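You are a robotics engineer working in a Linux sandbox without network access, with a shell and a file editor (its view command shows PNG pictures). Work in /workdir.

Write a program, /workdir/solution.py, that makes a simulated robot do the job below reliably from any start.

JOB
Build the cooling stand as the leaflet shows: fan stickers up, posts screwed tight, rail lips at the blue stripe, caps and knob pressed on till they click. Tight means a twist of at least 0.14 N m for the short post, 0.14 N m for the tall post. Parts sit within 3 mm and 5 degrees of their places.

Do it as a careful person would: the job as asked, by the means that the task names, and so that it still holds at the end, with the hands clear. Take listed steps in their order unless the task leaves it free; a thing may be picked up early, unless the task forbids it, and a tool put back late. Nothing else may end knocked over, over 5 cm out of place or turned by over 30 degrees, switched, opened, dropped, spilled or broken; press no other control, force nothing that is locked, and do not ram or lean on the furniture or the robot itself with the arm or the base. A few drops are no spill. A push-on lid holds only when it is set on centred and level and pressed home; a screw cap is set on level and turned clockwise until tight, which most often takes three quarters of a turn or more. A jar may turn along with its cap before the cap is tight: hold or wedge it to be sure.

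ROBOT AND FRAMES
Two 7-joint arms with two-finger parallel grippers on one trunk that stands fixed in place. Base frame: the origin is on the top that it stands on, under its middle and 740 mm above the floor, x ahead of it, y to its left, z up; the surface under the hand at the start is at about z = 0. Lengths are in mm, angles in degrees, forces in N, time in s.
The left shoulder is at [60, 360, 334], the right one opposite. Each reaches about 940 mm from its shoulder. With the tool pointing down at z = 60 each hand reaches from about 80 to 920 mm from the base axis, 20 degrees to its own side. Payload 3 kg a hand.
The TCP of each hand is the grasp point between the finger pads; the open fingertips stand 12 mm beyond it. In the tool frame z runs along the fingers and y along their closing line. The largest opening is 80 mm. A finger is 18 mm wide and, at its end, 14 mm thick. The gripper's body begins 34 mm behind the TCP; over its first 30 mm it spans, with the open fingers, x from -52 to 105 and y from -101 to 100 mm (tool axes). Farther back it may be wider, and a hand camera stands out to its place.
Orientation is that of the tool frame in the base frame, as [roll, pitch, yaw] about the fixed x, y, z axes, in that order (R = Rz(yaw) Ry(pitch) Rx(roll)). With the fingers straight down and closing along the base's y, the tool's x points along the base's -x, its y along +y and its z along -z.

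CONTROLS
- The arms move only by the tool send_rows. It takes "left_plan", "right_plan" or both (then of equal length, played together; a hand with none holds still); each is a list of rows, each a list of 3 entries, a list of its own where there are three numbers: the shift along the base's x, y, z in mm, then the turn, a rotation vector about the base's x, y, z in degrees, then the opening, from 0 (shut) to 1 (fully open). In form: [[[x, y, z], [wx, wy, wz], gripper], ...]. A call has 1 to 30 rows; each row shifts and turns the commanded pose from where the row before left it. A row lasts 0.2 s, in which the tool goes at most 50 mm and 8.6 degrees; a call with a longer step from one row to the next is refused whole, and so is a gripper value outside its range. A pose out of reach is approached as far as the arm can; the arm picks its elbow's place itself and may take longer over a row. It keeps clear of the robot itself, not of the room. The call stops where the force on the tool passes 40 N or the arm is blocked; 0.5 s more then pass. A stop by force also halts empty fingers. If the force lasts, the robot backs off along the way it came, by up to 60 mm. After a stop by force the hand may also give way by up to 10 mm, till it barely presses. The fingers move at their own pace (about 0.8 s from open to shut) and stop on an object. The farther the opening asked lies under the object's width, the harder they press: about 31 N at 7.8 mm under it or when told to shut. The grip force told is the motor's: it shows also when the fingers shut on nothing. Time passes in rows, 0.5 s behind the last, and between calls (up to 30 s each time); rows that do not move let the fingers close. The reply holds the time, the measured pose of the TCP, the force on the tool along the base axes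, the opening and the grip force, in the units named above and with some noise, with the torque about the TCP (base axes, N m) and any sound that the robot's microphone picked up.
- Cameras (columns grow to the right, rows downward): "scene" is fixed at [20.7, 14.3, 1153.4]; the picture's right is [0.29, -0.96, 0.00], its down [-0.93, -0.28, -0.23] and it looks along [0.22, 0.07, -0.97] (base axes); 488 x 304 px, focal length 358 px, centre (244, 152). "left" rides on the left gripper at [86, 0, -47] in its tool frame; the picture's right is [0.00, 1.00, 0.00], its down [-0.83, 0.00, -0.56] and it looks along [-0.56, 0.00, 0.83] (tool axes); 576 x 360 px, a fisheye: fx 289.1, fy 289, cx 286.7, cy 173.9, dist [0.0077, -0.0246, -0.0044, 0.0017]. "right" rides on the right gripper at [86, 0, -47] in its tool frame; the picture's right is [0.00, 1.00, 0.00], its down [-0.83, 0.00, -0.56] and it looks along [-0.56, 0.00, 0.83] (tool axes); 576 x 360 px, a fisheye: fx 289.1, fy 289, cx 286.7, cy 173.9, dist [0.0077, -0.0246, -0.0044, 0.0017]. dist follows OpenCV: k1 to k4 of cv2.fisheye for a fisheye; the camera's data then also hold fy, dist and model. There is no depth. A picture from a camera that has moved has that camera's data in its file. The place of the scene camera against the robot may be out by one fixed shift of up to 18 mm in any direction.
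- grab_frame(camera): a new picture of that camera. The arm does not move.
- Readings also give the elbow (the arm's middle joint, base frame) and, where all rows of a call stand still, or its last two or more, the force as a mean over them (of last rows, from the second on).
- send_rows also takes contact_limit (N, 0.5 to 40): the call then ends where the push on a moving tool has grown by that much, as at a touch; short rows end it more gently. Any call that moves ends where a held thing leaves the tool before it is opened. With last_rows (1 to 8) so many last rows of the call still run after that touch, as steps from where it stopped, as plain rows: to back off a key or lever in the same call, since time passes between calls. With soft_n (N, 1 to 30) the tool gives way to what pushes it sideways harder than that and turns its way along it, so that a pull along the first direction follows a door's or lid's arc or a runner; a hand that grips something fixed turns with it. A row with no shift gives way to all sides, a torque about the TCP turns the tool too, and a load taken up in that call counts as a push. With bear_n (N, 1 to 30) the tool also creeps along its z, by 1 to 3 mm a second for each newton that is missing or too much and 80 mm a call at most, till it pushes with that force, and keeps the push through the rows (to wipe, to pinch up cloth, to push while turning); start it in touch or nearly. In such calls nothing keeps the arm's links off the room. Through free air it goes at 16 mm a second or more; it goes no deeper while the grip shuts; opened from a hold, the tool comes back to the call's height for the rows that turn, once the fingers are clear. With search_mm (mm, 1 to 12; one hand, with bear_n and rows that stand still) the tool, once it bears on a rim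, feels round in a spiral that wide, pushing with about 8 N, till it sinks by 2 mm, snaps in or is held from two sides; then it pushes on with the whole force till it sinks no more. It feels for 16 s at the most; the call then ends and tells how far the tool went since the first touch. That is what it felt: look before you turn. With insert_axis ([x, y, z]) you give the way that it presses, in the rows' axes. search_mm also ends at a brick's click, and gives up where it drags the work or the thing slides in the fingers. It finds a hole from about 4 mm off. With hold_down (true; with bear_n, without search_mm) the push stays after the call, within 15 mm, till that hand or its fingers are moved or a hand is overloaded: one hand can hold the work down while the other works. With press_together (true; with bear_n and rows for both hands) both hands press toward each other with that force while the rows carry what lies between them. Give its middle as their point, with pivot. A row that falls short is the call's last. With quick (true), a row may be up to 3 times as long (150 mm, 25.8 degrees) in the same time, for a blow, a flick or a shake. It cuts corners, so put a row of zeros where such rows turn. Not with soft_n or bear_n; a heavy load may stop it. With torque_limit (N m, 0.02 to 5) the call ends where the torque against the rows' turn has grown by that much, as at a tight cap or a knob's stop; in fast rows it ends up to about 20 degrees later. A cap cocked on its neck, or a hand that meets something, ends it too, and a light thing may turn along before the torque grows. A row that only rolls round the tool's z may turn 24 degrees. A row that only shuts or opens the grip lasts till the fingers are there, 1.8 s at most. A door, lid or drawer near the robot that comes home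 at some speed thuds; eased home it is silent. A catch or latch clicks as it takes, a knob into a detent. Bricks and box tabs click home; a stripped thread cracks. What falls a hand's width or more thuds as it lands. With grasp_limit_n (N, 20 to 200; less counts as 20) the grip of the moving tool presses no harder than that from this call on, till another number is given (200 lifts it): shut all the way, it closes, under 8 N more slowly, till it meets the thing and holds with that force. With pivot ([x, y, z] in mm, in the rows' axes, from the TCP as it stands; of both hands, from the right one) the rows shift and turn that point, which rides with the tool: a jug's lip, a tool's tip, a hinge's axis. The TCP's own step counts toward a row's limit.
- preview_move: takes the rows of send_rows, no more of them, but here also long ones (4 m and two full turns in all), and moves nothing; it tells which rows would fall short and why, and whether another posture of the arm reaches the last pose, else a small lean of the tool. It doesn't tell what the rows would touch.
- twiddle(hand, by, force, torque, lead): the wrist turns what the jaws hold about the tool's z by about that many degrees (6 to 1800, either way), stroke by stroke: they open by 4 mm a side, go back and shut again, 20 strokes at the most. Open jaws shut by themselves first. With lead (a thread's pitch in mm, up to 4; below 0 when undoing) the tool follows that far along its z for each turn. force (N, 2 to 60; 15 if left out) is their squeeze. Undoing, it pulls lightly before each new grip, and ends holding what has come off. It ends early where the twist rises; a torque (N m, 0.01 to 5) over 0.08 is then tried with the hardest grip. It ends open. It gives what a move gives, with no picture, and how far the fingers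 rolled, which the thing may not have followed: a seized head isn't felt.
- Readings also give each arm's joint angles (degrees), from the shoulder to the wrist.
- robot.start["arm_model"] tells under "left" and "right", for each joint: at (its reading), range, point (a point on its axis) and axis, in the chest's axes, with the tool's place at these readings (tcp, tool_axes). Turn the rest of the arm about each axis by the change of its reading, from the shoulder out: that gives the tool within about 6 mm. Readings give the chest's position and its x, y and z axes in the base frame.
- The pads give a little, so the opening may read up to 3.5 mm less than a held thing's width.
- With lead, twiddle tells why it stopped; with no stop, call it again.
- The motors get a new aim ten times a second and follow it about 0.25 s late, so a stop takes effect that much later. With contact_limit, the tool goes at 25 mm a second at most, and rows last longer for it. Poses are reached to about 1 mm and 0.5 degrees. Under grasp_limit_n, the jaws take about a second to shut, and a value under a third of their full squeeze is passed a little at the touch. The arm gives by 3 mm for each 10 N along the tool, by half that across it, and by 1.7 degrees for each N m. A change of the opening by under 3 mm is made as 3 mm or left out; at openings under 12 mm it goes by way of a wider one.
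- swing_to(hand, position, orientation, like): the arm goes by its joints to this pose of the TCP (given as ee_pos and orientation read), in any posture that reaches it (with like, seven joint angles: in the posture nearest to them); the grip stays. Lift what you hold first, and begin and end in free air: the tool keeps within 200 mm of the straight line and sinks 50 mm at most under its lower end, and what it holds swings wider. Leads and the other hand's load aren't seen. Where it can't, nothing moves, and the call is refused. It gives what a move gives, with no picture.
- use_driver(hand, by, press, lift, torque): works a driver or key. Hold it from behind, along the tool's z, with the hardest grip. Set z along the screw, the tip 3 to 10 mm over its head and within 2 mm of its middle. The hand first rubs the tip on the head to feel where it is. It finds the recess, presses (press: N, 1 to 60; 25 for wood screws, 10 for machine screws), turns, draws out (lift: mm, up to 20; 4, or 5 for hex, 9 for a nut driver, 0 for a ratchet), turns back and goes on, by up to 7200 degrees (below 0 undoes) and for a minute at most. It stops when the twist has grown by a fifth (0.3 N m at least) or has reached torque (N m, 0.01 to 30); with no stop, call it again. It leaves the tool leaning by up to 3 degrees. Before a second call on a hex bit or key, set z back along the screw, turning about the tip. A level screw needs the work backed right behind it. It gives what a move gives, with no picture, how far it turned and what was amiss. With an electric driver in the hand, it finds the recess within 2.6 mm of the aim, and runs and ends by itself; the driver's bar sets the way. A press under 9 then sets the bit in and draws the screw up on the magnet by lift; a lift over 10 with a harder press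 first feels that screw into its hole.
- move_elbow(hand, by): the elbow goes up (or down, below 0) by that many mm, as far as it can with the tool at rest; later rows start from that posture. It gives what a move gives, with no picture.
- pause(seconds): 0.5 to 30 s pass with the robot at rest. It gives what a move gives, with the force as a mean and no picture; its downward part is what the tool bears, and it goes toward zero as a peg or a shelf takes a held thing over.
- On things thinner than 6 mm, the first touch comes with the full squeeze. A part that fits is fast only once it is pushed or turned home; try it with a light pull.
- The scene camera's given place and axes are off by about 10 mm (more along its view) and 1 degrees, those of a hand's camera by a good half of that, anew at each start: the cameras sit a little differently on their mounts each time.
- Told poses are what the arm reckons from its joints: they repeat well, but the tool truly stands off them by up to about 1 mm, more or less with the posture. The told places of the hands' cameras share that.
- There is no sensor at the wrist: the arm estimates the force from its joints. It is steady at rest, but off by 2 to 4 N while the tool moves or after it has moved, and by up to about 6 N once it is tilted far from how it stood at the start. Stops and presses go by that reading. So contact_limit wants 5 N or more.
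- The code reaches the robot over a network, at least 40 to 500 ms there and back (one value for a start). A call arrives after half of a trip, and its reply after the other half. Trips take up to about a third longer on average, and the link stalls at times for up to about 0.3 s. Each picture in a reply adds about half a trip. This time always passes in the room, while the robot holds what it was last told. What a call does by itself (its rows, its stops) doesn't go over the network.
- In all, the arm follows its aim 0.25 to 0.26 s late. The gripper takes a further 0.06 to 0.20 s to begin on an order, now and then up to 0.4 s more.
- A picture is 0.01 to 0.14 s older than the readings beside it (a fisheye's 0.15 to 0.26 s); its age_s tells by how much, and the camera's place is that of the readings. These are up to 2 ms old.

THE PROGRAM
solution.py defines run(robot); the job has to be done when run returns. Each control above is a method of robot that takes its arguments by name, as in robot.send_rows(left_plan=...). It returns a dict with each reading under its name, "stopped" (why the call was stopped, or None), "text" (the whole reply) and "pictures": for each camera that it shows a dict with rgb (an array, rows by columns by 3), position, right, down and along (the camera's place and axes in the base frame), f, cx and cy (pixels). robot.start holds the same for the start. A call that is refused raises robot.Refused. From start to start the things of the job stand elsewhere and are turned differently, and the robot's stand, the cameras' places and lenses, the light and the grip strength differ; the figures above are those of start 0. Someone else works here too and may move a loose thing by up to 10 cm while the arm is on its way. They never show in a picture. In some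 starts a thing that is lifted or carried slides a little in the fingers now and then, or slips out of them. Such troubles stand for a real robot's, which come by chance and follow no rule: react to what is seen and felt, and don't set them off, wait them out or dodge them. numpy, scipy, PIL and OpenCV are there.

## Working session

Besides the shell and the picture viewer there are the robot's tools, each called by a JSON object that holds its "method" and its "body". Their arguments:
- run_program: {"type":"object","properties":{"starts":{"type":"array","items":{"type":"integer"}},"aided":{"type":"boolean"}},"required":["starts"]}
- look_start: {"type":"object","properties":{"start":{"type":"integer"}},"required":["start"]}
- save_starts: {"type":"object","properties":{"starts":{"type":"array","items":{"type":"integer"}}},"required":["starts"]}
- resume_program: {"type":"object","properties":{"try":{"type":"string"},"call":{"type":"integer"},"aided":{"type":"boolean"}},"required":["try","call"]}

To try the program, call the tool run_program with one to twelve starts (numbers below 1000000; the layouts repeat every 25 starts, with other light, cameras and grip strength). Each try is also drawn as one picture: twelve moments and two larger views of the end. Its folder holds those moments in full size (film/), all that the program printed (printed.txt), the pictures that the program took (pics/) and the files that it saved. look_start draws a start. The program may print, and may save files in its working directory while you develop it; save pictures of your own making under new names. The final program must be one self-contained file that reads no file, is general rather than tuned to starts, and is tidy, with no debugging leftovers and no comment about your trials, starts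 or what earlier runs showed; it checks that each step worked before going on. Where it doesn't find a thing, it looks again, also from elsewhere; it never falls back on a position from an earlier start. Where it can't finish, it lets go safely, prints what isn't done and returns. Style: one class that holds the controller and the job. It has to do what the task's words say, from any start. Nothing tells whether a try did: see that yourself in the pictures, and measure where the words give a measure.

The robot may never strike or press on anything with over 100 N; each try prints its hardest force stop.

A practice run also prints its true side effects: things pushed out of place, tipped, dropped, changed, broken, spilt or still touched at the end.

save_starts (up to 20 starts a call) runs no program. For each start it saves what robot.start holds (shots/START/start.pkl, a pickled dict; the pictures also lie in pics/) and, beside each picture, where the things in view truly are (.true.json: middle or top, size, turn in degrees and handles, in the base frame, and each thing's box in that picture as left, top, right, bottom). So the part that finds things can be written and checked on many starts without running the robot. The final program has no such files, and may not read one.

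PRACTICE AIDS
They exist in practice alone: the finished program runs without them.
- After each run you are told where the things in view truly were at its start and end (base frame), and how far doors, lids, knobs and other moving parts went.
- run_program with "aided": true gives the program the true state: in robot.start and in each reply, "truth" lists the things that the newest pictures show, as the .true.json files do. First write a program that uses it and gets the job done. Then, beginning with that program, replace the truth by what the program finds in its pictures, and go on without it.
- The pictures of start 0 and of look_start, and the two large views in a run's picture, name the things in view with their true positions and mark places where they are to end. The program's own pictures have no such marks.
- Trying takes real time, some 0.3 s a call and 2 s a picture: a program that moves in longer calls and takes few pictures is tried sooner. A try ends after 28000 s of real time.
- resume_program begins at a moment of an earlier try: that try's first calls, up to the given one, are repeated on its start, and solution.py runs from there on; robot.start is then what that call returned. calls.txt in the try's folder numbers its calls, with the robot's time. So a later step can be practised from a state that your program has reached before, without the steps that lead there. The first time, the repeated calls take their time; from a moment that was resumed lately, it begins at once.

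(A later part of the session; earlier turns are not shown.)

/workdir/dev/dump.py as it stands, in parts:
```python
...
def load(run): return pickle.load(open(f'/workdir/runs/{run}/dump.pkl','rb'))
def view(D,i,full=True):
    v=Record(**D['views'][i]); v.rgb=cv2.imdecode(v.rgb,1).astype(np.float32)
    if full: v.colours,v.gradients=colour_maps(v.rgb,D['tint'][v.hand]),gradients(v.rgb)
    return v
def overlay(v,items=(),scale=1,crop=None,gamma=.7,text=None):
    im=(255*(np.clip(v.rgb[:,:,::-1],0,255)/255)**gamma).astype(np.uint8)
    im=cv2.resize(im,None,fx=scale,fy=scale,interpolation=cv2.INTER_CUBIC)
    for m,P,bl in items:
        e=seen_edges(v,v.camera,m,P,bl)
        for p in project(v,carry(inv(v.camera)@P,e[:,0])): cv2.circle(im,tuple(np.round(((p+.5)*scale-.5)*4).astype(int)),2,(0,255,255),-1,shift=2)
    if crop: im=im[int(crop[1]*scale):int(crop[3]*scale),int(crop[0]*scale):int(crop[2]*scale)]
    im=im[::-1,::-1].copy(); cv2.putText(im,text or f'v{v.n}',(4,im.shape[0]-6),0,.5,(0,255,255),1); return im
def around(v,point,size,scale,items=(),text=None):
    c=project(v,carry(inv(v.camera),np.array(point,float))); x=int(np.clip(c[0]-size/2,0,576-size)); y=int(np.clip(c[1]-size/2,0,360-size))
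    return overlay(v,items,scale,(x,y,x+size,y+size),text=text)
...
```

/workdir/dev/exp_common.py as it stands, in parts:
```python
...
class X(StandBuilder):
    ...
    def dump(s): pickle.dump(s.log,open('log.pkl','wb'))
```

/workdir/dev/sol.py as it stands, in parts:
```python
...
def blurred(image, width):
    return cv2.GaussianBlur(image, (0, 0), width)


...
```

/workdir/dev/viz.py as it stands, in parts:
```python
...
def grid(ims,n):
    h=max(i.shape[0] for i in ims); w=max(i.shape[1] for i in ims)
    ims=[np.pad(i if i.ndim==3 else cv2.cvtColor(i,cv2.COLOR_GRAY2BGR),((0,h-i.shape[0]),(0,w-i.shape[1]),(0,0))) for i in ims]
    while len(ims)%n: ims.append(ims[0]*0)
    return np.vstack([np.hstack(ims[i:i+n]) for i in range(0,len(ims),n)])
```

{"method": "run_program", "body": {"starts": [1,13,14,22,16,15,23,4,8,3,9,17], "aided": true}}

```text
start 1: the program ran to its end; ended at 500 s after 301 calls; force stops 0; side effects: none; picture: runs/019_start1/film.png
truly, at the start (base frame, mm): cooler plate middle [256.0, 40.0, 27.0], turned 173.0 degrees; small fan middle [158.0, 265.0, 8.0], turned 60.0 degrees; fan guard middle [360.0, 270.0, 16.0], turned -90.0 degrees; small fan middle [278.0, 383.0, 8.0], turned -47.0 degrees; fan guard middle [358.0, 368.0, 16.0], turned -88.0 degrees; fan guard middle [360.0, 440.0, 16.0], turned -90.0 degrees; lipped rail middle [528.0, 346.0, 14.0], turned -112.0 degrees; plain rail middle [440.0, -275.0, 7.0], turned -90.0 degrees; pin cap middle [290.0, -216.0, 7.0], turned -32.0 degrees; pin cap middle [325.0, -433.0, 7.0], turned 15.0 degrees; short post middle [354.0, -201.0, 13.0], turned -90.0 degrees; short post middle [291.0, -150.0, 26.0], turned -76.0 degrees; tall post middle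 [357.0, -330.0, 13.0], turned 177.0 degrees; tall post middle [226.0, -411.0, 13.0], turned -11.0 degrees; speed knob middle [365.0, -113.0, 8.0], turned -103.0 degrees; leaflet middle [582.0, -36.0, 133.0], turned -91.0 degrees
truly, at the end (base frame, mm):

start 13: the program ran to its end; ended at 720 s after 358 calls; force stops 0; side effects: none; picture: runs/019_start13/film.png
truly, at the start (base frame, mm): cooler plate middle [303.0, 49.0, 27.0], turned -91.0 degrees; small fan middle [249.0, 273.0, 8.0], turned -82.0 degrees; fan guard middle [360.0, 267.0, 16.0], turned -92.0 degrees; small fan middle [254.0, 366.0, 8.0], turned -96.0 degrees; fan guard middle [358.0, 370.0, 16.0], turned -89.0 degrees; small fan middle [241.0, 485.0, 8.0], turned -71.0 degrees; fan guard middle [360.0, 440.0, 16.0], turned -90.0 degrees; lipped rail middle [454.0, 378.0, 14.0], turned -89.0 degrees; plain rail middle [575.0, -243.0, 7.0], turned -67.0 degrees; pin cap middle [314.0, -144.0, 7.0], turned -2.0 degrees; pin cap middle [352.0, -178.0, 7.0], turned -154.0 degrees; short post middle [208.0, -176.0, 26.0], turned -82.0 degrees; short post middle [449.0, -255.0, 13.0], turned 62.0 degrees; tall post middle [395.0, -359.0, 13.0], turned 101.0 degrees; tall post middle [313.0, -423.0, 13.0], turned -74.0 degrees; speed knob middle [288.0, -207.0, 8.0], turned 177.0 degrees
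truly, at the end (base frame, mm): cooler plate middle [303.0, 49.0, 27.0], turned -91.0 degrees; small fan middle [304.0, 123.0, 32.0], turned -91.0 degrees; fan guard middle [304.0, 123.0, 43.0], turned -91.0 degrees; small fan middle [302.0, 255.0, 8.0], turned 16.0 degrees; fan guard middle [338.0, -130.0, 4.0], turned 86.0 degrees; small fan middle [295.0, -30.0, 32.0], turned 32.0 degrees; fan guard middle [349.0, 173.0, 35.0], turned 91.0 degrees; lipped rail middle [277.0, 265.0, 29.0], turned -143.0 degrees; plain rail middle [239.0, 113.0, 37.0], turned -98.0 degrees; pin cap middle [255.0, -155.0, 7.0], turned 178.0 degrees; pin cap middle [132.0, -120.0, 7.0], turned -146.0 degrees; pin cap middle [311.0, -159.0, 7.0], turned 1.0 degrees; pin cap middle [352.0, -178.0, 7.0], turned -154.0 degrees; pin cap middle [72.0, -232.0, 7.0], turned -38.0 degrees; pin cap middle [245.0, -414.0, 7.0], turned 24.0 degrees; short post middle [208.0, -176.0, 26.0], turned -82.0 degrees

start 14: the program ran to its end; ended at 528 s after 320 calls; force stops 0; side effects: none; picture: runs/019_start14/film.png
truly, at the start (base frame, mm): cooler plate middle [299.0, 180.0, 27.0], turned 91.0 degrees; small fan middle [259.0, 408.0, 8.0], turned -59.0 degrees; fan guard middle [360.0, 370.0, 16.0], turned -90.0 degrees; small fan middle [156.0, 462.0, 8.0], turned 2.0 degrees; fan guard middle [360.0, 460.0, 16.0], turned -85.0 degrees; small fan middle [145.0, 605.0, 8.0], turned -156.0 degrees; fan guard middle [360.0, 540.0, 16.0], turned -90.0 degrees; lipped rail middle [460.0, 490.0, 14.0], turned 72.0 degrees; plain rail middle [491.0, -199.0, 7.0], turned -79.0 degrees; pin cap middle [277.0, -83.0, 7.0], turned 98.0 degrees; pin cap middle [312.0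, -100.0, 7.0], turned -64.0 degrees; pin cap middle [287.0, -340.0, 7.0], turned -133.0 degrees; short post middle [381.0, -127.0, 13.0], turned 106.0 degrees; short post middle [339.0, -206.0, 13.0], turned -151.0 degrees; tall post middle [456.0, -286.0, 13.0], turned 149.0 degrees; tall post middle [372.0, -301.0, 13.0], turned 98.0 degrees
truly, at the end (base frame, mm): cooler plate middle [299.0, 180.0, 27.0], turned 91.0 degrees; small fan middle [299.0, 105.0, 32.0], turned 0.0 degrees; fan guard middle [327.0, 367.0, 11.0], turned -81.0 degrees; small fan middle [156.0, 462.0, 8.0], turned 2.0 degrees; fan guard middle [300.0, 106.0, 43.0], turned -179.0 degrees; small fan middle [479.0, 69.0, 8.0], turned 169.0 degrees; fan guard middle [438.0, 63.0, 14.0], turned 101.0 degrees; lipped rail middle [302.0, 23.0, 35.0], turned -50.0 degrees; plain rail middle [354.0, 315.0, 36.0], turned 92.0 degrees; pin cap middle [277.0, -83.0, 7.0], turned 98.0 degrees; pin cap middle [312.0, -100.0, 7.0], turned -64.0 degrees; pin cap middle [152.0, -139.0, 7.0], turned -126.0 degrees; pin cap middle [179.0, -109.0, 7.0], turned 86.0 degrees; pin cap middle [162.0, -222.0, 7.0], turned -56.0 degrees; pin cap middle [287.0, -340.0, 7.0], turned -133.0 degrees; short post middle [381.0, -127.0, 13.0], turned 106.0 degrees

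start 22: the program ran to its end; ended at 741 s after 460 calls; force stops 0; side effects: none; picture: runs/019_start22/film.png
truly, at the start (base frame, mm): cooler plate middle [294.0, 94.0, 27.0], turned -96.0 degrees; small fan middle [205.0, 312.0, 8.0], turned 128.0 degrees; fan guard middle [360.0, 320.0, 16.0], turned -90.0 degrees; small fan middle [294.0, 342.0, 8.0], turned -91.0 degrees; fan guard middle [360.0, 405.0, 16.0], turned -90.0 degrees; small fan middle [289.0, 483.0, 8.0], turned 9.0 degrees; fan guard middle [363.0, 479.0, 16.0], turned -87.0 degrees; lipped rail middle [426.0, 417.0, 14.0], turned -89.0 degrees; plain rail middle [450.0, -240.0, 7.0], turned -86.0 degrees; pin cap middle [254.0, -93.0, 7.0], turned -143.0 degrees; pin cap middle [284.0, -145.0, 7.0], turned -172.0 degrees; pin cap middle [281.0, -208.0, 7.0], turned 20.0 degrees; pin cap middle [258.0, -259.0, 7.0], turned -90.0 degrees; short post middle [375.0, -116.0, 13.0], turned 175.0 degrees; short post middle [357.0, -177.0, 13.0], turned 112.0 degrees; tall post middle [342.0, -261.0, 13.0], turned -50.0 degrees
truly, at the end (base frame, mm):

start 16: the program ran to its end; ended at 613 s after 311 calls; force stops 0; side effects: none; picture: runs/019_start16/film.png
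truly, at the start (base frame, mm): cooler plate middle [195.0, -51.0, 27.0], turned -98.0 degrees; small fan middle [92.0, 205.0, 8.0], turned 171.0 degrees; fan guard middle [360.0, 159.0, 16.0], turned -84.0 degrees; small fan middle [264.0, 176.0, 8.0], turned 43.0 degrees; fan guard middle [360.0, 235.0, 16.0], turned -80.0 degrees; small fan middle [240.0, 352.0, 8.0], turned 9.0 degrees; fan guard middle [356.0, 306.0, 16.0], turned -86.0 degrees; lipped rail middle [573.0, 259.0, 14.0], turned 107.0 degrees; plain rail middle [460.0, -410.0, 7.0], turned -89.0 degrees; pin cap middle [267.0, -259.0, 7.0], turned 155.0 degrees; pin cap middle [302.0, -260.0, 7.0], turned 38.0 degrees; pin cap middle [384.0, -264.0, 7.0], turned -75.0 degrees; pin cap middle [413.0, -379.0, 7.0], turned 146.0 degrees; pin cap middle [208.0, -343.0, 7.0], turned 155.0 degrees; pin cap middle [252.0, -550.0, 7.0], turned -36.0 degrees; short post middle [416.0, -210.0, 26.0], turned -94.0 degrees
truly, at the end (base frame, mm):

start 15: the program did not end by itself; ended at 86 s after 65 calls; force stops 0; side effects: none; picture: runs/019_start15/film.png
truly, at the start (base frame, mm): cooler plate middle [237.0, -85.0, 27.0], turned -3.0 degrees; small fan middle [321.0, 70.0, 8.0], turned -62.0 degrees; fan guard middle [363.0, 167.0, 16.0], turned -94.0 degrees; small fan middle [84.0, 120.0, 8.0], turned 180.0 degrees; fan guard middle [366.0, 252.0, 16.0], turned -91.0 degrees; small fan middle [99.0, 232.0, 8.0], turned -155.0 degrees; fan guard middle [363.0, 339.0, 16.0], turned -86.0 degrees; lipped rail middle [448.0, 164.0, 14.0], turned -93.0 degrees; plain rail middle [455.0, -346.0, 7.0], turned -92.0 degrees; pin cap middle [188.0, -230.0,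 7.0], turned -114.0 degrees; pin cap middle [205.0, -310.0, 7.0], turned 49.0 degrees; pin cap middle [263.0, -264.0, 7.0], turned -75.0 degrees; pin cap middle [277.0, -331.0, 7.0], turned -170.0 degrees; pin cap middle [298.0, -506.0, 7.0], turned -165.0 degrees; pin cap middle [193.0, -556.0, 7.0], turned 171.0 degrees; short post middle [372.0, -238.0, 13.0], turned 77.0 degrees
truly, at the end (base frame, mm): cooler plate middle [237.0, -85.0, 27.0], turned -3.0 degrees; small fan middle [321.0, 70.0, 8.0], turned -62.0 degrees; fan guard middle [363.0, 167.0, 16.0], turned -94.0 degrees; small fan middle [84.0, 120.0, 8.0], turned 180.0 degrees; fan guard middle [366.0, 252.0, 16.0], turned -91.0 degrees; small fan middle [99.0, 232.0, 8.0], turned -155.0 degrees; fan guard middle [363.0, 339.0, 16.0], turned -86.0 degrees; lipped rail middle [448.0, 164.0, 14.0], turned -93.0 degrees; plain rail middle [455.0, -346.0, 7.0], turned -92.0 degrees; pin cap middle [188.0, -230.0, 7.0], turned -114.0 degrees; pin cap middle [205.0, -310.0, 7.0], turned 49.0 degrees; pin cap middle [263.0, -264.0, 7.0], turned -75.0 degrees; pin cap middle [277.0, -331.0, 7.0], turned -170.0 degrees; pin cap middle [298.0, -506.0, 7.0], turned -165.0 degrees; pin cap middle [193.0, -556.0, 7.0], turned 171.0 degrees; short post middle [372.0, -238.0, 13.0], turned 77.0 degrees

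start 23: the program ran to its end; ended at 380 s after 228 calls; force stops 0; side effects: none; picture: runs/019_start23/film.png
truly, at the start (base frame, mm): cooler plate middle [227.0, 131.0, 27.0], turned 176.0 degrees; small fan middle [187.0, 312.0, 8.0], turned -30.0 degrees; fan guard middle [360.0, 370.0, 16.0], turned -90.0 degrees; small fan middle [286.0, 293.0, 8.0], turned -173.0 degrees; fan guard middle [357.0, 448.0, 16.0], turned -87.0 degrees; small fan middle [129.0, 494.0, 8.0], turned 0.0 degrees; fan guard middle [360.0, 540.0, 16.0], turned -90.0 degrees; lipped rail middle [421.0, 446.0, 14.0], turned -90.0 degrees; plain rail middle [534.0, -171.0, 7.0], turned -82.0 degrees; pin cap middle [279.0, 0.0, 7.0], turned -132.0 degrees; pin cap middle [365.0, -167.0, 7.0], turned -51.0 degrees; pin cap middle [220.0, -109.0, 7.0], turned 59.0 degrees; pin cap middle [251.0, -347.0, 7.0], turned -80.0 degrees; short post middle [385.0, -44.0, 26.0], turned -108.0 degrees; short post middle [295.0, -90.0, 13.0], turned -22.0 degrees; tall post middle [290.0, -218.0, 13.0], turned -158.0 degrees
truly, at the end (base frame, mm): cooler plate middle [227.0, 131.0, 27.0], turned 176.0 degrees; small fan middle [187.0, 312.0, 8.0], turned -30.0 degrees; fan guard middle [302.0, 125.0, 43.0], turned -94.0 degrees; small fan middle [302.0, 125.0, 32.0], turned 176.0 degrees; fan guard middle [313.0, 121.0, 55.0], turned 178.0 degrees; small fan middle [129.0, 494.0, 8.0], turned 0.0 degrees; fan guard middle [169.0, 210.0, 28.0], turned 4.0 degrees; lipped rail middle [421.0, 446.0, 14.0], turned -90.0 degrees; plain rail middle [203.0, 66.0, 31.0], turned 131.0 degrees; pin cap middle [279.0, 0.0, 7.0], turned -132.0 degrees; pin cap middle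 [81.0, -27.0, 7.0], turned 17.0 degrees; pin cap middle [365.0, -167.0, 7.0], turned -51.0 degrees; pin cap middle [220.0, -109.0, 7.0], turned 59.0 degrees; pin cap middle [153.0, -231.0, 7.0], turned -36.0 degrees; pin cap middle [251.0, -347.0, 7.0], turned -80.0 degrees; short post middle [385.0, -44.0, 26.0], turned -108.0 degrees

start 4: the program ran to its end; ended at 530 s after 340 calls; force stops 0; side effects: none; picture: runs/019_start4/film.png
truly, at the start (base frame, mm): cooler plate middle [257.0, 155.0, 27.0], turned -89.0 degrees; small fan middle [268.0, 359.0, 8.0], turned 4.0 degrees; fan guard middle [357.0, 362.0, 16.0], turned -91.0 degrees; small fan middle [144.0, 513.0, 8.0], turned -159.0 degrees; fan guard middle [363.0, 467.0, 16.0], turned -84.0 degrees; small fan middle [201.0, 607.0, 8.0], turned 107.0 degrees; fan guard middle [360.0, 540.0, 16.0], turned -90.0 degrees; lipped rail middle [468.0, 415.0, 14.0], turned -84.0 degrees; plain rail middle [469.0, -168.0, 7.0], turned -97.0 degrees; pin cap middle [243.0, -111.0, 7.0], turned -138.0 degrees; pin cap middle [402.0, -78.0, 7.0], turned 108.0 degrees; pin cap middle [298.0, -108.0, 7.0], turned -122.0 degrees; pin cap middle [278.0, -284.0, 7.0], turned 26.0 degrees; short post middle [395.0, -146.0, 13.0], turned -14.0 degrees; short post middle [316.0, -184.0, 13.0], turned 133.0 degrees; tall post middle [398.0, -246.0, 13.0], turned 110.0 degrees
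truly, at the end (base frame, mm): cooler plate middle [257.0, 155.0, 27.0], turned -89.0 degrees; small fan middle [256.0, 230.0, 32.0], turned 1.0 degrees; fan guard middle [256.0, 231.0, 43.0], turned -89.0 degrees; small fan middle [271.0, 96.0, 32.0], turned -177.0 degrees; fan guard middle [137.0, 58.0, 17.0], turned -127.0 degrees; small fan middle [351.0, 80.0, 32.0], turned -48.0 degrees; fan guard middle [254.0, 227.0, 51.0], turned 46.0 degrees; lipped rail middle [468.0, 415.0, 14.0], turned -84.0 degrees; plain rail middle [319.0, 161.0, 46.0], turned -87.0 degrees; pin cap middle [117.0, 16.0, 7.0], turned -119.0 degrees; pin cap middle [243.0, -111.0, 7.0], turned -138.0 degrees; pin cap middle [402.0, -78.0, 7.0], turned 108.0 degrees; pin cap middle [155.0, -186.0, 7.0], turned 139.0 degrees; pin cap middle [298.0, -108.0, 7.0], turned -122.0 degrees; pin cap middle [278.0, -284.0, 7.0], turned 26.0 degrees; short post middle [395.0, -146.0, 13.0], turned -14.0 degrees

start 8: the program ran to its end; ended at 483 s after 314 calls; force stops 0; side effects: none; picture: runs/019_start8/film.png
truly, at the start (base frame, mm): cooler plate middle [249.0, -39.0, 27.0], turned -177.0 degrees; small fan middle [328.0, 117.0, 8.0], turned -85.0 degrees; fan guard middle [360.0, 220.0, 16.0], turned -90.0 degrees; small fan middle [175.0, 276.0, 8.0], turned -102.0 degrees; fan guard middle [366.0, 308.0, 16.0], turned -92.0 degrees; small fan middle [250.0, 360.0, 8.0], turned 91.0 degrees; fan guard middle [360.0, 384.0, 16.0], turned -96.0 degrees; lipped rail middle [421.0, 318.0, 14.0], turned 90.0 degrees; plain rail middle [524.0, -362.0, 7.0], turned -32.0 degrees; pin cap middle [209.0, -171.0, 7.0], turned 45.0 degrees; pin cap middle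 [142.0, -193.0, 7.0], turned -120.0 degrees; pin cap middle [194.0, -237.0, 7.0], turned 14.0 degrees; pin cap middle [312.0, -257.0, 7.0], turned 68.0 degrees; pin cap middle [273.0, -277.0, 7.0], turned -127.0 degrees; pin cap middle [174.0, -398.0, 7.0], turned -39.0 degrees; short post middle [203.0, -291.0, 13.0], turned 136.0 degrees
truly, at the end (base frame, mm): cooler plate middle [249.0, -39.0, 27.0], turned -177.0 degrees; small fan middle [324.0, -36.0, 32.0], turned -87.0 degrees; fan guard middle [323.0, -36.0, 43.0], turned -87.0 degrees; small fan middle [175.0, 276.0, 8.0], turned -102.0 degrees; fan guard middle [142.0, 6.0, 28.0], turned -158.0 degrees; small fan middle [311.0, 24.0, 32.0], turned -38.0 degrees; fan guard middle [376.0, -31.0, 28.0], turned -91.0 degrees; lipped rail middle [421.0, 318.0, 14.0], turned 90.0 degrees; plain rail middle [139.0, -67.0, 41.0], turned -87.0 degrees; pin cap middle [209.0, -171.0, 7.0], turned 45.0 degrees; pin cap middle [194.0, -237.0, 7.0], turned 14.0 degrees; pin cap middle [312.0, -257.0, 7.0], turned 68.0 degrees; pin cap middle [273.0, -277.0, 7.0], turned -127.0 degrees; pin cap middle [174.0, -398.0, 7.0], turned -39.0 degrees; short post middle [203.0, -291.0, 13.0], turned 136.0 degrees; short post middle [348.0, -341.0, 26.0], turned -70.0 degrees

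start 3: the program did not end by itself; ended at 93 s after 63 calls; force stops 0; side effects: none; picture: runs/019_start3/film.png
truly, at the start (base frame, mm): cooler plate middle [297.0, 13.0, 27.0], turned -86.0 degrees; small fan middle [111.0, 140.0, 8.0], turned -91.0 degrees; fan guard middle [360.0, 220.0, 16.0], turned -90.0 degrees; small fan middle [239.0, 269.0, 8.0], turned -4.0 degrees; fan guard middle [362.0, 316.0, 16.0], turned -91.0 degrees; small fan middle [270.0, 449.0, 8.0], turned -28.0 degrees; fan guard middle [360.0, 390.0, 16.0], turned -90.0 degrees; lipped rail middle [467.0, 330.0, 14.0], turned -93.0 degrees; plain rail middle [475.0, -251.0, 7.0], turned -88.0 degrees; pin cap middle [330.0, -252.0, 7.0], turned 115.0 degrees; pin cap middle [188.0, -384.0, 7.0], turned 113.0 degrees; short post middle [270.0, -201.0, 13.0], turned -36.0 degrees; short post middle [312.0, -333.0, 13.0], turned -127.0 degrees; tall post middle [249.0, -396.0, 13.0], turned 89.0 degrees; tall post middle [368.0, -450.0, 13.0], turned -95.0 degrees; speed knob middle [421.0, -174.0, 8.0], turned 28.0 degrees
truly, at the end (base frame, mm): cooler plate middle [297.0, 13.0, 27.0], turned -86.0 degrees; small fan middle [111.0, 140.0, 8.0], turned -91.0 degrees; fan guard middle [360.0, 220.0, 16.0], turned -90.0 degrees; small fan middle [239.0, 269.0, 8.0], turned -4.0 degrees; fan guard middle [362.0, 316.0, 16.0], turned -91.0 degrees; small fan middle [270.0, 449.0, 8.0], turned -28.0 degrees; fan guard middle [360.0, 390.0, 16.0], turned -90.0 degrees; lipped rail middle [467.0, 330.0, 14.0], turned -93.0 degrees; plain rail middle [475.0, -251.0, 7.0], turned -88.0 degrees; pin cap middle [55.0, -60.0, 7.0], turned -117.0 degrees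; pin cap middle [135.0, -196.0, 7.0], turned -80.0 degrees; pin cap middle [152.0, -261.0, 7.0], turned -25.0 degrees; pin cap middle [330.0, -252.0, 7.0], turned 115.0 degrees; pin cap middle [188.0, -384.0, 7.0], turned 113.0 degrees; pin cap middle [141.0, -439.0, 7.0], turned -133.0 degrees; short post middle [270.0, -201.0, 13.0], turned -36.0 degrees

start 9: the program ran to its end; ended at 638 s after 358 calls; force stops 0; side effects: none; picture: runs/019_start9/film.png
truly, at the start (base frame, mm): cooler plate middle [272.0, 38.0, 27.0], turned 7.0 degrees; small fan middle [218.0, 193.0, 8.0], turned -86.0 degrees; fan guard middle [360.0, 270.0, 16.0], turned -90.0 degrees; small fan middle [283.0, 276.0, 8.0], turned -125.0 degrees; fan guard middle [361.0, 367.0, 16.0], turned -91.0 degrees; small fan middle [286.0, 417.0, 8.0], turned 68.0 degrees; fan guard middle [360.0, 440.0, 16.0], turned -90.0 degrees; lipped rail middle [422.0, 381.0, 14.0], turned -93.0 degrees; plain rail middle [556.0, -230.0, 7.0], turned -170.0 degrees; pin cap middle [343.0, -130.0, 7.0], turned -3.0 degrees; pin cap middle [379.0, -179.0, 7.0], turned 107.0 degrees; pin cap middle [307.0, -223.0, 7.0], turned 88.0 degrees; pin cap middle [304.0, -297.0, 7.0], turned 2.0 degrees; short post middle [231.0, -112.0, 26.0], turned -108.0 degrees; short post middle [362.0, -254.0, 13.0], turned -123.0 degrees; tall post middle [468.0, -322.0, 13.0], turned 142.0 degrees
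truly, at the end (base frame, mm): cooler plate middle [272.0, 38.0, 27.0], turned 7.0 degrees; small fan middle [198.0, 30.0, 32.0], turned -83.0 degrees; fan guard middle [198.0, 30.0, 43.0], turned -83.0 degrees; small fan middle [39.0, -66.0, 8.0], turned -131.0 degrees; fan guard middle [239.0, -154.0, 4.0], turned 96.0 degrees; small fan middle [270.0, 467.0, 8.0], turned 68.0 degrees; fan guard middle [202.0, 34.0, 55.0], turned -31.0 degrees; lipped rail middle [338.0, -42.0, 33.0], turned -117.0 degrees; plain rail middle [556.0, -230.0, 7.0], turned -170.0 degrees; pin cap middle [469.0, -169.0, 7.0], turned -99.0 degrees; pin cap middle [379.0, -179.0, 7.0], turned 107.0 degrees; pin cap middle [307.0, -223.0, 7.0], turned 88.0 degrees; pin cap middle [176.0, -271.0, 7.0], turned 83.0 degrees; pin cap middle [304.0, -297.0, 7.0], turned 2.0 degrees; pin cap middle [267.0, -258.0, 7.0], turned 89.0 degrees; short post middle [231.0, -111.0, 26.0], turned -107.0 degrees

start 17: the program ran to its end; ended at 911 s after 569 calls; force stops 0; side effects: none; picture: runs/019_start17/film.png
truly, at the start (base frame, mm): cooler plate middle [237.0, 0.0, 27.0], turned 15.0 degrees; small fan middle [137.0, 203.0, 8.0], turned 3.0 degrees; fan guard middle [360.0, 170.0, 16.0], turned -90.0 degrees; small fan middle [213.0, 199.0, 8.0], turned -110.0 degrees; fan guard middle [363.0, 274.0, 16.0], turned -89.0 degrees; small fan middle [169.0, 293.0, 8.0], turned -31.0 degrees; fan guard middle [360.0, 340.0, 16.0], turned -90.0 degrees; lipped rail middle [436.0, 253.0, 14.0], turned -90.0 degrees; plain rail middle [568.0, -373.0, 7.0], turned 162.0 degrees; pin cap middle [331.0, -169.0, 7.0], turned -168.0 degrees; pin cap middle [381.0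, -306.0, 7.0], turned 88.0 degrees; pin cap middle [335.0, -416.0, 7.0], turned -86.0 degrees; pin cap middle [339.0, -355.0, 7.0], turned -7.0 degrees; short post middle [273.0, -199.0, 13.0], turned 179.0 degrees; short post middle [332.0, -248.0, 26.0], turned -121.0 degrees; tall post middle [375.0, -445.0, 13.0], turned -86.0 degrees
truly, at the end (base frame, mm): cooler plate middle [238.0, 0.0, 27.0], turned 14.0 degrees; small fan middle [166.0, -19.0, 32.0], turned 105.0 degrees; fan guard middle [166.0, -19.0, 43.0], turned -166.0 degrees; small fan middle [238.0, 0.0, 32.0], turned -165.0 degrees; fan guard middle [238.0, 0.0, 43.0], turned -74.0 degrees; small fan middle [311.0, 18.0, 32.0], turned 14.0 degrees; fan guard middle [311.0, 18.0, 43.0], turned -75.0 degrees; lipped rail middle [238.0, -87.0, 43.0], turned -116.0 degrees; plain rail middle [568.0, -373.0, 7.0], turned 162.0 degrees; pin cap middle [151.0, -43.0, 54.0], turned 176.0 degrees; pin cap middle [171.0, -299.0, 7.0], turned 13.0 degrees; pin cap middle [278.0, 13.0, 30.0], turned 108.0 degrees; pin cap middle [279.0, -16.0, 30.0], turned -69.0 degrees; pin cap middle [292.0, -31.0, 30.0], turned -85.0 degrees; pin cap middle [274.0, -68.0, 31.0], turned 124.0 degrees; short post middle [89.0, 93.0, 13.0], turned -5.0 degrees
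```

```bash
cd /workdir; cat /tmp/top.log | head -16; for r in 15 3; do echo == $r; tail -5 runs/019_start$r/printed.txt; tail -3 runs/019_start$r/debug.log | cut -c1-250; ls runs/019_start$r; done; for r in 1 13 14 22 16 23 4 8 9 17; do echo == $r; grep -E "^(MODE|DROP|TROUBLE|END|SEEK)" runs/019_start$r/debug.log | cut -c1-150; done
```

```text
top - 07:45:29 up  3:43,  0 users,  load average: 7.88, 2.98, 1.25
Tasks: 128 total, 12 running, 116 sleep, 0 d-sleep, 0 stopped, 0 zombie
%Cpu(s): 91.8 us,  6.1 sy,  0.0 ni,  0.0 id,  0.0 wa,  0.0 hi,  0.0 si,  2.0 st 
MiB Mem :   3984.7 total,    517.2 free,   3533.1 used,    116.8 buff/cache     
MiB Swap:      0.0 total,      0.0 free,      0.0 used.    451.6 avail Mem 

  PID USER      PR  NI    VIRT    RES    SHR S  %CPU  %MEM     TIME+ COMMAND
 4630 agent     20   0  798864 331092  16960 R  24.3   8.1   0:15.38 python3.13
 4605 agent     20   0  743332 277932  16760 R  19.4   6.8   0:13.50 python3.13
 4646 agent     20   0  716160 251512  16900 R  19.4   6.2   0:13.03 python3.13
 4690 agent     20   0  775260 308892  15788 R  19.4   7.6   0:11.40 python3.13
 4698 agent     20   0  732476 266904  16012 R  19.4   6.5   0:09.94 python3.13
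 4623 agent     20   0  795232 329856  16176 R  14.6   8.1   0:14.75 python3.13
 4659 agent     20   0  730516 266224  17176 R  14.6   6.5   0:12.81 python3.13
top - 07:47:39 up  3:45,  0 users,  load average: 26.22, 11.59, 4.63
Tasks: 134 total, 16 running, 118 sleep, 0 d-sleep, 0 stopped, 0 zombie
== 15
  #64 send_rows right_=(1, [0.0, 0.0, 0.0], [0.0, 0.0, 0.0], 1.0) -> t85.5 [220.2, -37.2, 168.1] [179.8, 0.1, 99.8] F[-0.1, 0.1, 0.6] T0.01 w80.1 g0.1 q[123, -30, -67, 160, -44, 41, -185] 
  #65 grab_frame camera=right 
 view 17
calls.txt
debug.log
film
film.png
pics
printed.txt
solution.py
== 3
  #62 send_rows right_=(1, [0.0, 0.0, 0.0], [0.0, 0.0, 0.0], 1.0) -> t93.2 [257.1, 46.7, 167.3] [179.8, 0.1, 139.9] F[-0.2, 0.5, -0.8] T-0.06 w80.1 g0.0 q[56, 0, 8, 146, 0, 33, 104] 
  #63 grab_frame camera=right 
 view 17
calls.txt
debug.log
film
film.png
pics
printed.txt
solution.py
== 1
MODE 0
DROP 1 fan seat tilt 0 v17 [259.  46.  90.] 5 views -> ([244.0, 56.0, 32.0], 0, [24.0, 39.0])
DROP 2 guard edge tilt 0 v24 [204. -56.  96.] 5 views -> None
DROP 3 guard plate tilt 0 v76 [166.  81.  88.] 5 views -> None
DROP 4 lipped rail plate tilt 0 v81 [191.  82. 116.] 5 views -> None
DROP 5 knob seat tilt 0 v11 [134.  44. 117.] 4 views -> None
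END 499.8 657s real 60s cpu 301 calls left: ['fan', 'fan', 'guard', 'guard', 'cap', 'cap', 'cap', 'cap', 'cap', 'cap', 'knob', 'short post', 'short po
== 13
MODE 0
DROP 1 fan plate tilt 0 v74 [317. 195.  90.] 5 views -> None
DROP 2 fan seat tilt 0 v8 [294. -32. 116.] 5 views -> None
DROP 3 guard plate tilt 0 v27 [302. -73. 101.] 5 views -> ([338.0, -130.0, 4.0], 180, [0.0, 8.0])
DROP 4 guard seat tilt 0 v22 [322. 136.  89.] 5 views -> ([322.0, 139.0, 51.0], 0, [47.0, 55.0])
DROP 5 lipped rail plate tilt 0 v120 [258. 178. 107.] 4 views -> ([277.0, 265.0, 29.0], 0, [15.0, 43.0])
DROP 6 plain rail plate tilt 0 v86 [279. 100.  90.] 5 views -> ([239.0, 113.0, 37.0], 162, [24.0, 50.0])
DROP 7 knob plate tilt 0 v114 [327.  44.  92.] 5 views -> None
END 719.1 710s real 62s cpu 358 calls left: ['fan', 'fan', 'guard', 'guard', 'cap', 'cap', 'cap', 'cap', 'cap', 'cap', 'knob', 'short post', 'short po
== 14
MODE 0
DROP 1 fan edge tilt 0 v27 [391.  40.  92.] 5 views -> ([478.0, 68.0, 8.0], 180, [0.0, 15.0])
DROP 2 guard edge tilt 0 v28 [389.  49.  87.] 5 views -> ([438.0, 63.0, 14.0], 161, [0.0, 29.0])
DROP 3 lipped rail plate tilt 0 v2 [323.  55. 116.] 5 views -> ([302.0, 23.0, 35.0], 97, [-2.0, 72.0])
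DROP 4 plain rail plate tilt 0 v13 [288. 302. 102.] 4 views -> ([354.0, 315.0, 36.0], 29, [24.0, 48.0])
DROP 5 knob edge tilt 0 v101 [191. 122. 118.] 5 views -> None
END 527.7 642s real 62s cpu 320 calls left: ['fan', 'fan', 'guard', 'guard', 'cap', 'cap', 'cap', 'cap', 'cap', 'cap', 'knob', 'short post', 'short po
== 22
MODE 1
SEEK 1 #159 v26-30 1s fan [440.  90.   8.] [('fan', [439, 90, 8], 'up')]
DROP 2 guard plate tilt 0 v118 [231. 200.  93.] 5 views -> ([180.0, 215.0, 4.0], 0, [0.0, 8.0])
DROP 3 guard table tilt -45 v63 [ 199. -402.  129.] 3 views -> None
DROP 4 guard edge tilt 0 v112 [189.  29.  92.] 5 views -> None
DROP 5 short post seat tilt 0 v10 [239. 223. 129.] 5 views -> None
DROP 6 tall post plate tilt 0 v39 [304. 173. 126.] 5 views -> None
DROP 7 plain rail seat tilt 0 v0 [377.  87. 107.] 5 views -> None
DROP 8 knob plate tilt 0 v89 [208. 160. 112.] 5 views -> None
END 740.9 757s real 69s cpu 460 calls left: ['guard', 'guard', 'guard', 'cap', 'cap', 'cap', 'cap', 'cap', 'cap', 'knob', 'short post', 'short post', 
== 16
MODE 0
DROP 1 fan seat tilt 0 v1 [205. -56.  91.] 5 views -> ([187.0, -48.0, 41.0], 126, [9.0, 74.0])
DROP 2 guard edge tilt 0 v8 [103.  40.  99.] 4 views -> None
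DROP 3 guard seat tilt 0 v2 [199.  16. 113.] 5 views -> None
TROUBLE #227 v41 the lipped rail is no longer where it was
SEEK 4 #243 v42-45 5s lipped rail [573. 259.   7.] [('lipped rail', [644, 326, 7], 'up')]
DROP 5 plain rail edge tilt 0 v71 [292. -16. 111.] 5 views -> None
DROP 6 knob plate tilt 0 v114 [285.  63. 109.] 5 views -> None
END 612.3 695s real 64s cpu 311 calls left: ['fan', 'fan', 'guard', 'guard', 'cap', 'cap', 'cap', 'cap', 'cap', 'cap', 'knob', 'short post', 'short po
== 23
MODE 0
DROP 1 guard plate tilt 0 v3 [312. 124. 114.] 5 views -> ([313.0, 121.0, 55.0], 9, [47.0, 63.0])
DROP 2 guard plate tilt 0 v110 [179. 165.  93.] 5 views -> ([169.0, 210.0, 28.0], 180, [24.0, 32.0])
DROP 3 plain rail plate tilt 0 v110 [216.  79. 113.] 5 views -> ([203.0, 66.0, 31.0], 0, [24.0, 38.0])
END 379.4 564s real 59s cpu 228 calls left: ['fan', 'fan', 'guard', 'guard', 'cap', 'cap', 'cap', 'cap', 'cap', 'cap', 'knob', 'short post', 'short po
== 4
MODE 0
DROP 1 fan edge tilt 0 v23 [348.  80.  98.] 5 views -> ([352.0, 79.0, 32.0], 0, [24.0, 39.0])
DROP 2 fan seat tilt 0 v4 [267.  95.  95.] 5 views -> ([271.0, 96.0, 32.0], 0, [24.0, 39.0])
DROP 3 guard seat tilt 0 v10 [252. 230. 102.] 5 views -> None
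DROP 4 guard edge tilt 0 v102 [158.  63.  86.] 5 views -> ([137.0, 58.0, 17.0], 23, [0.0, 34.0])
DROP 5 plain rail seat tilt 0 v19 [323. 157. 102.] 5 views -> ([319.0, 161.0, 46.0], 87, [24.0, 68.0])
DROP 6 knob seat tilt 0 v20 [255.  43.  91.] 5 views -> None
END 529.9 636s real 64s cpu 340 calls left: ['fan', 'fan', 'guard', 'guard', 'cap', 'cap', 'cap', 'cap', 'cap', 'cap', 'knob', 'short post', 'short po
== 8
MODE 0
TROUBLE #69 v18 the fan is no longer where it was
SEEK 1 #85 v19-23 1s fan [327. 116.   8.] [('fan', [246, 168, 8], 'up')]
DROP 2 fan plate tilt 0 v34 [306.  24. 105.] 5 views -> ([311.0, 24.0, 39.0], 18, [24.0, 53.0])
DROP 3 guard plate tilt 0 v59 [145.   4.  99.] 5 views -> ([142.0, 6.0, 28.0], 0, [24.0, 32.0])
DROP 4 guard plate tilt 0 v55 [372. -33. 113.] 5 views -> ([376.0, -31.0, 28.0], 0, [24.0, 32.0])
DROP 5 plain rail plate tilt 0 v11 [136. -65. 112.] 5 views -> ([139.0, -67.0, 41.0], 91, [19.0, 63.0])
DROP 6 knob edge tilt 0 v77 [121.  63. 106.] 5 views -> None
END 483.1 632s real 67s cpu 314 calls left: ['fan', 'fan', 'guard', 'guard', 'cap', 'cap', 'cap', 'cap', 'cap', 'cap', 'knob', 'short post', 'short po
== 9
MODE 0
DROP 1 fan plate tilt 0 v62 [140. -37. 112.] 5 views -> ([39.0, -66.0, 8.0], 180, [0.0, 15.0])
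TROUBLE #131 v27 the fan could not be reached round
SEEK 2 #149 v28-31 1s fan [285. 417.   8.] [('fan', [269, 467, 8], 'up')]
DROP 3 guard seat tilt 0 v20 [203.  39. 107.] 5 views -> ([202.0, 34.0, 55.0], 9, [47.0, 63.0])
DROP 4 guard table tilt 75 v70 [ 239. -169.  128.] 5 views -> ([239.0, -154.0, 4.0], 0, [0.0, 8.0])
DROP 5 lipped rail edge tilt 0 v96 [382. -61.  98.] 5 views -> ([338.0, -42.0, 33.0], 137, [-5.0, 70.0])
TROUBLE #305 v53 the plain rail slipped out of the right hand
SEEK 6 #323 v54-58 4s plain rail [ 555. -231.   58.] [('plain rail', [555, -230, 7], 'up')]
DROP 7 knob seat tilt 0 v0 [407.  62. 109.] 5 views -> None
END 638.1 685s real 68s cpu 358 calls left: ['fan', 'fan', 'guard', 'guard', 'cap', 'cap', 'cap', 'cap', 'cap', 'cap', 'knob', 'short post', 'short po
== 17
MODE 2
SEEK 1 #156 v26-30 1s fan [230. 210.   8.] [('fan', [231, 210, 8], 'up')]
DROP 2 cap plate tilt 0 v99 [289.  18.  93.] 5 views -> ([278.0, 11.0, 30.0], 90, [23.0, 37.0])
DROP 3 cap seat tilt 0 v18 [227. -27. 101.] 5 views -> ([291.0, -25.0, 30.0], 90, [22.0, 38.0])
DROP 4 cap seat tilt 0 v10 [256.  19.  93.] 5 views -> ([279.0, -16.0, 30.0], 87, [22.0, 38.0])
DROP 5 cap plate tilt 0 v113 [272. -70.  89.] 5 views -> ([274.0, -68.0, 31.0], 0, [24.0, 37.0])
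DROP 6 knob seat tilt 0 v14 [379.  24. 111.] 5 views -> None
DROP 7 short post edge tilt 0 v122 [ 92.  69. 152.] 4 views -> ([89.0, 93.0, 13.0], 90, [-3.0, 28.0])
DROP 8 tall post edge tilt 0 v4 [374. -81. 142.] 5 views -> None
DROP 9 lipped rail seat tilt 0 v20 [248. -73. 113.] 5 views -> ([238.0, -87.0, 43.0], 73, [0.0, 87.0])
END 910.5 969s real 70s cpu 569 calls left: ['cap', 'cap', 'cap', 'cap', 'cap', 'knob', 'short post', 'short post', 'tall post', 'tall post', 'lipped 
```

```bash
cd /workdir && (dmesg 2>/dev/null | tail -3); grep Mem /tmp/top.log | head -6; cat > dev/sk.py <<'E'
from dump import *
# sk.py cols views-per-seek run:i,j ...
ims=[]; cols,per=int(sys.argv[1]),[int(x) for x in sys.argv[2].split(',')]
for a in sys.argv[3:]:
    run,ids=a.split(':'); D=load(run)
    for i in map(int,ids.split(',')):
        S=D['seeks'][i]
        for k in per:
            v=view(D,min(S['first']+k,S['last']-1),False); ims.append(overlay(v,(),.72,(40,0,536,330),text=f'{run[4:]}:{i} {S["kind"]}'))
cv2.imwrite('/workdir/m.png',grid(ims,cols))
E
python3 dev/sk.py 5 0 019_start1:1,2,3,4,5 019_start13:1,2,3,4,5,6,7 019_start14:1,2,3,4,5 019_start22:2,3,4,5,6,7,8 019_start16:1
```

```text
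MiB Mem :   3984.7 total,    517.2 free,   3533.1 used,    116.8 buff/cache     
MiB Swap:      0.0 total,      0.0 free,      0.0 used.    451.6 avail Mem 
MiB Mem :   3984.7 total,    348.4 free,   3688.4 used,    143.8 buff/cache     
MiB Swap:      0.0 total,      0.0 free,      0.0 used.    296.4 avail Mem 
MiB Mem :   3984.7 total,    343.9 free,   3693.4 used,    142.8 buff/cache     
MiB Swap:      0.0 total,      0.0 free,      0.0 used.    291.4 avail Mem 
```

View /workdir/m.png

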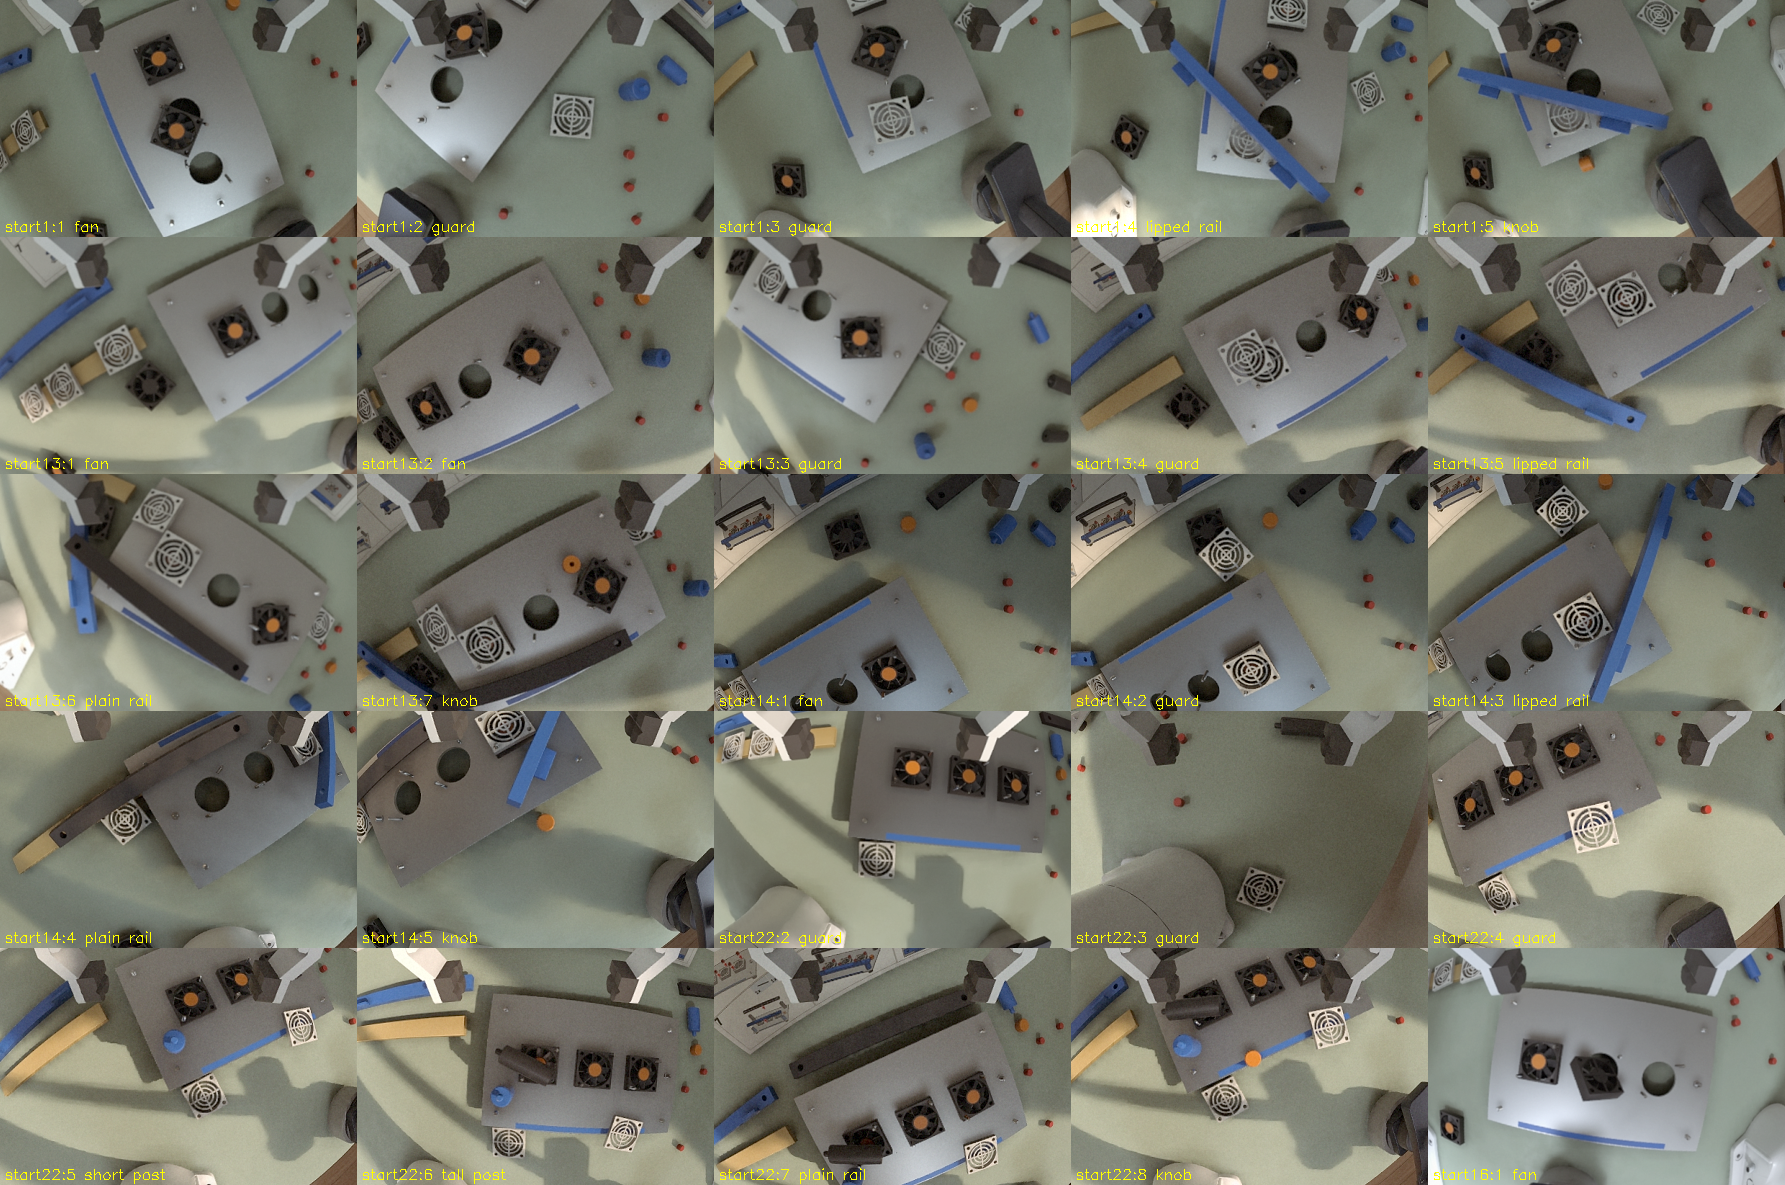

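```bash
cd /workdir
cat > dev/t31.py <<'E'
from dump import *
ims=[]
for run,i,c,ks,sz in (('22',2,(180,215,4),(1,2),90),('13',3,(338,-130,4),(1,2),90),('23',2,(169,210,28),(0,1,3),90),('8',3,(142,6,28),(0,1,3),90),('14',1,(478,68,8),(1,2),90),('17',2,(278,11,30),(0,1,2),45),('17',5,(274,-68,31),(1,2,3),45),('13',7,None,(0,1,2),60),('22',8,None,(0,1,2),60)):
    D=load('019_start'+run); S=D['seeks'][i]
    for k in ks:
        v=view(D,S['first']+k,True)
        if c is None:
            m=blurred(v.colours['orange'],3)*(blurred(v.colours['black'],14)<.25); m[:60]=0; m[300:]=0; m[:,:170]=0; m[:,400:]=0; y,x=np.unravel_index(m.argmax(),m.shape); ims.append(overlay(v,(),270/sz,(x-sz//2,y-sz//2,x+sz//2,y+sz//2),text=f'{run}:{i}'))
        else: ims.append(around(v,c,sz,270/sz,text=f'{run}:{i}'))
cv2.imwrite('/workdir/m.png',grid(ims,6))
E
python3 dev/t31.py
```

```text
(no output)
```

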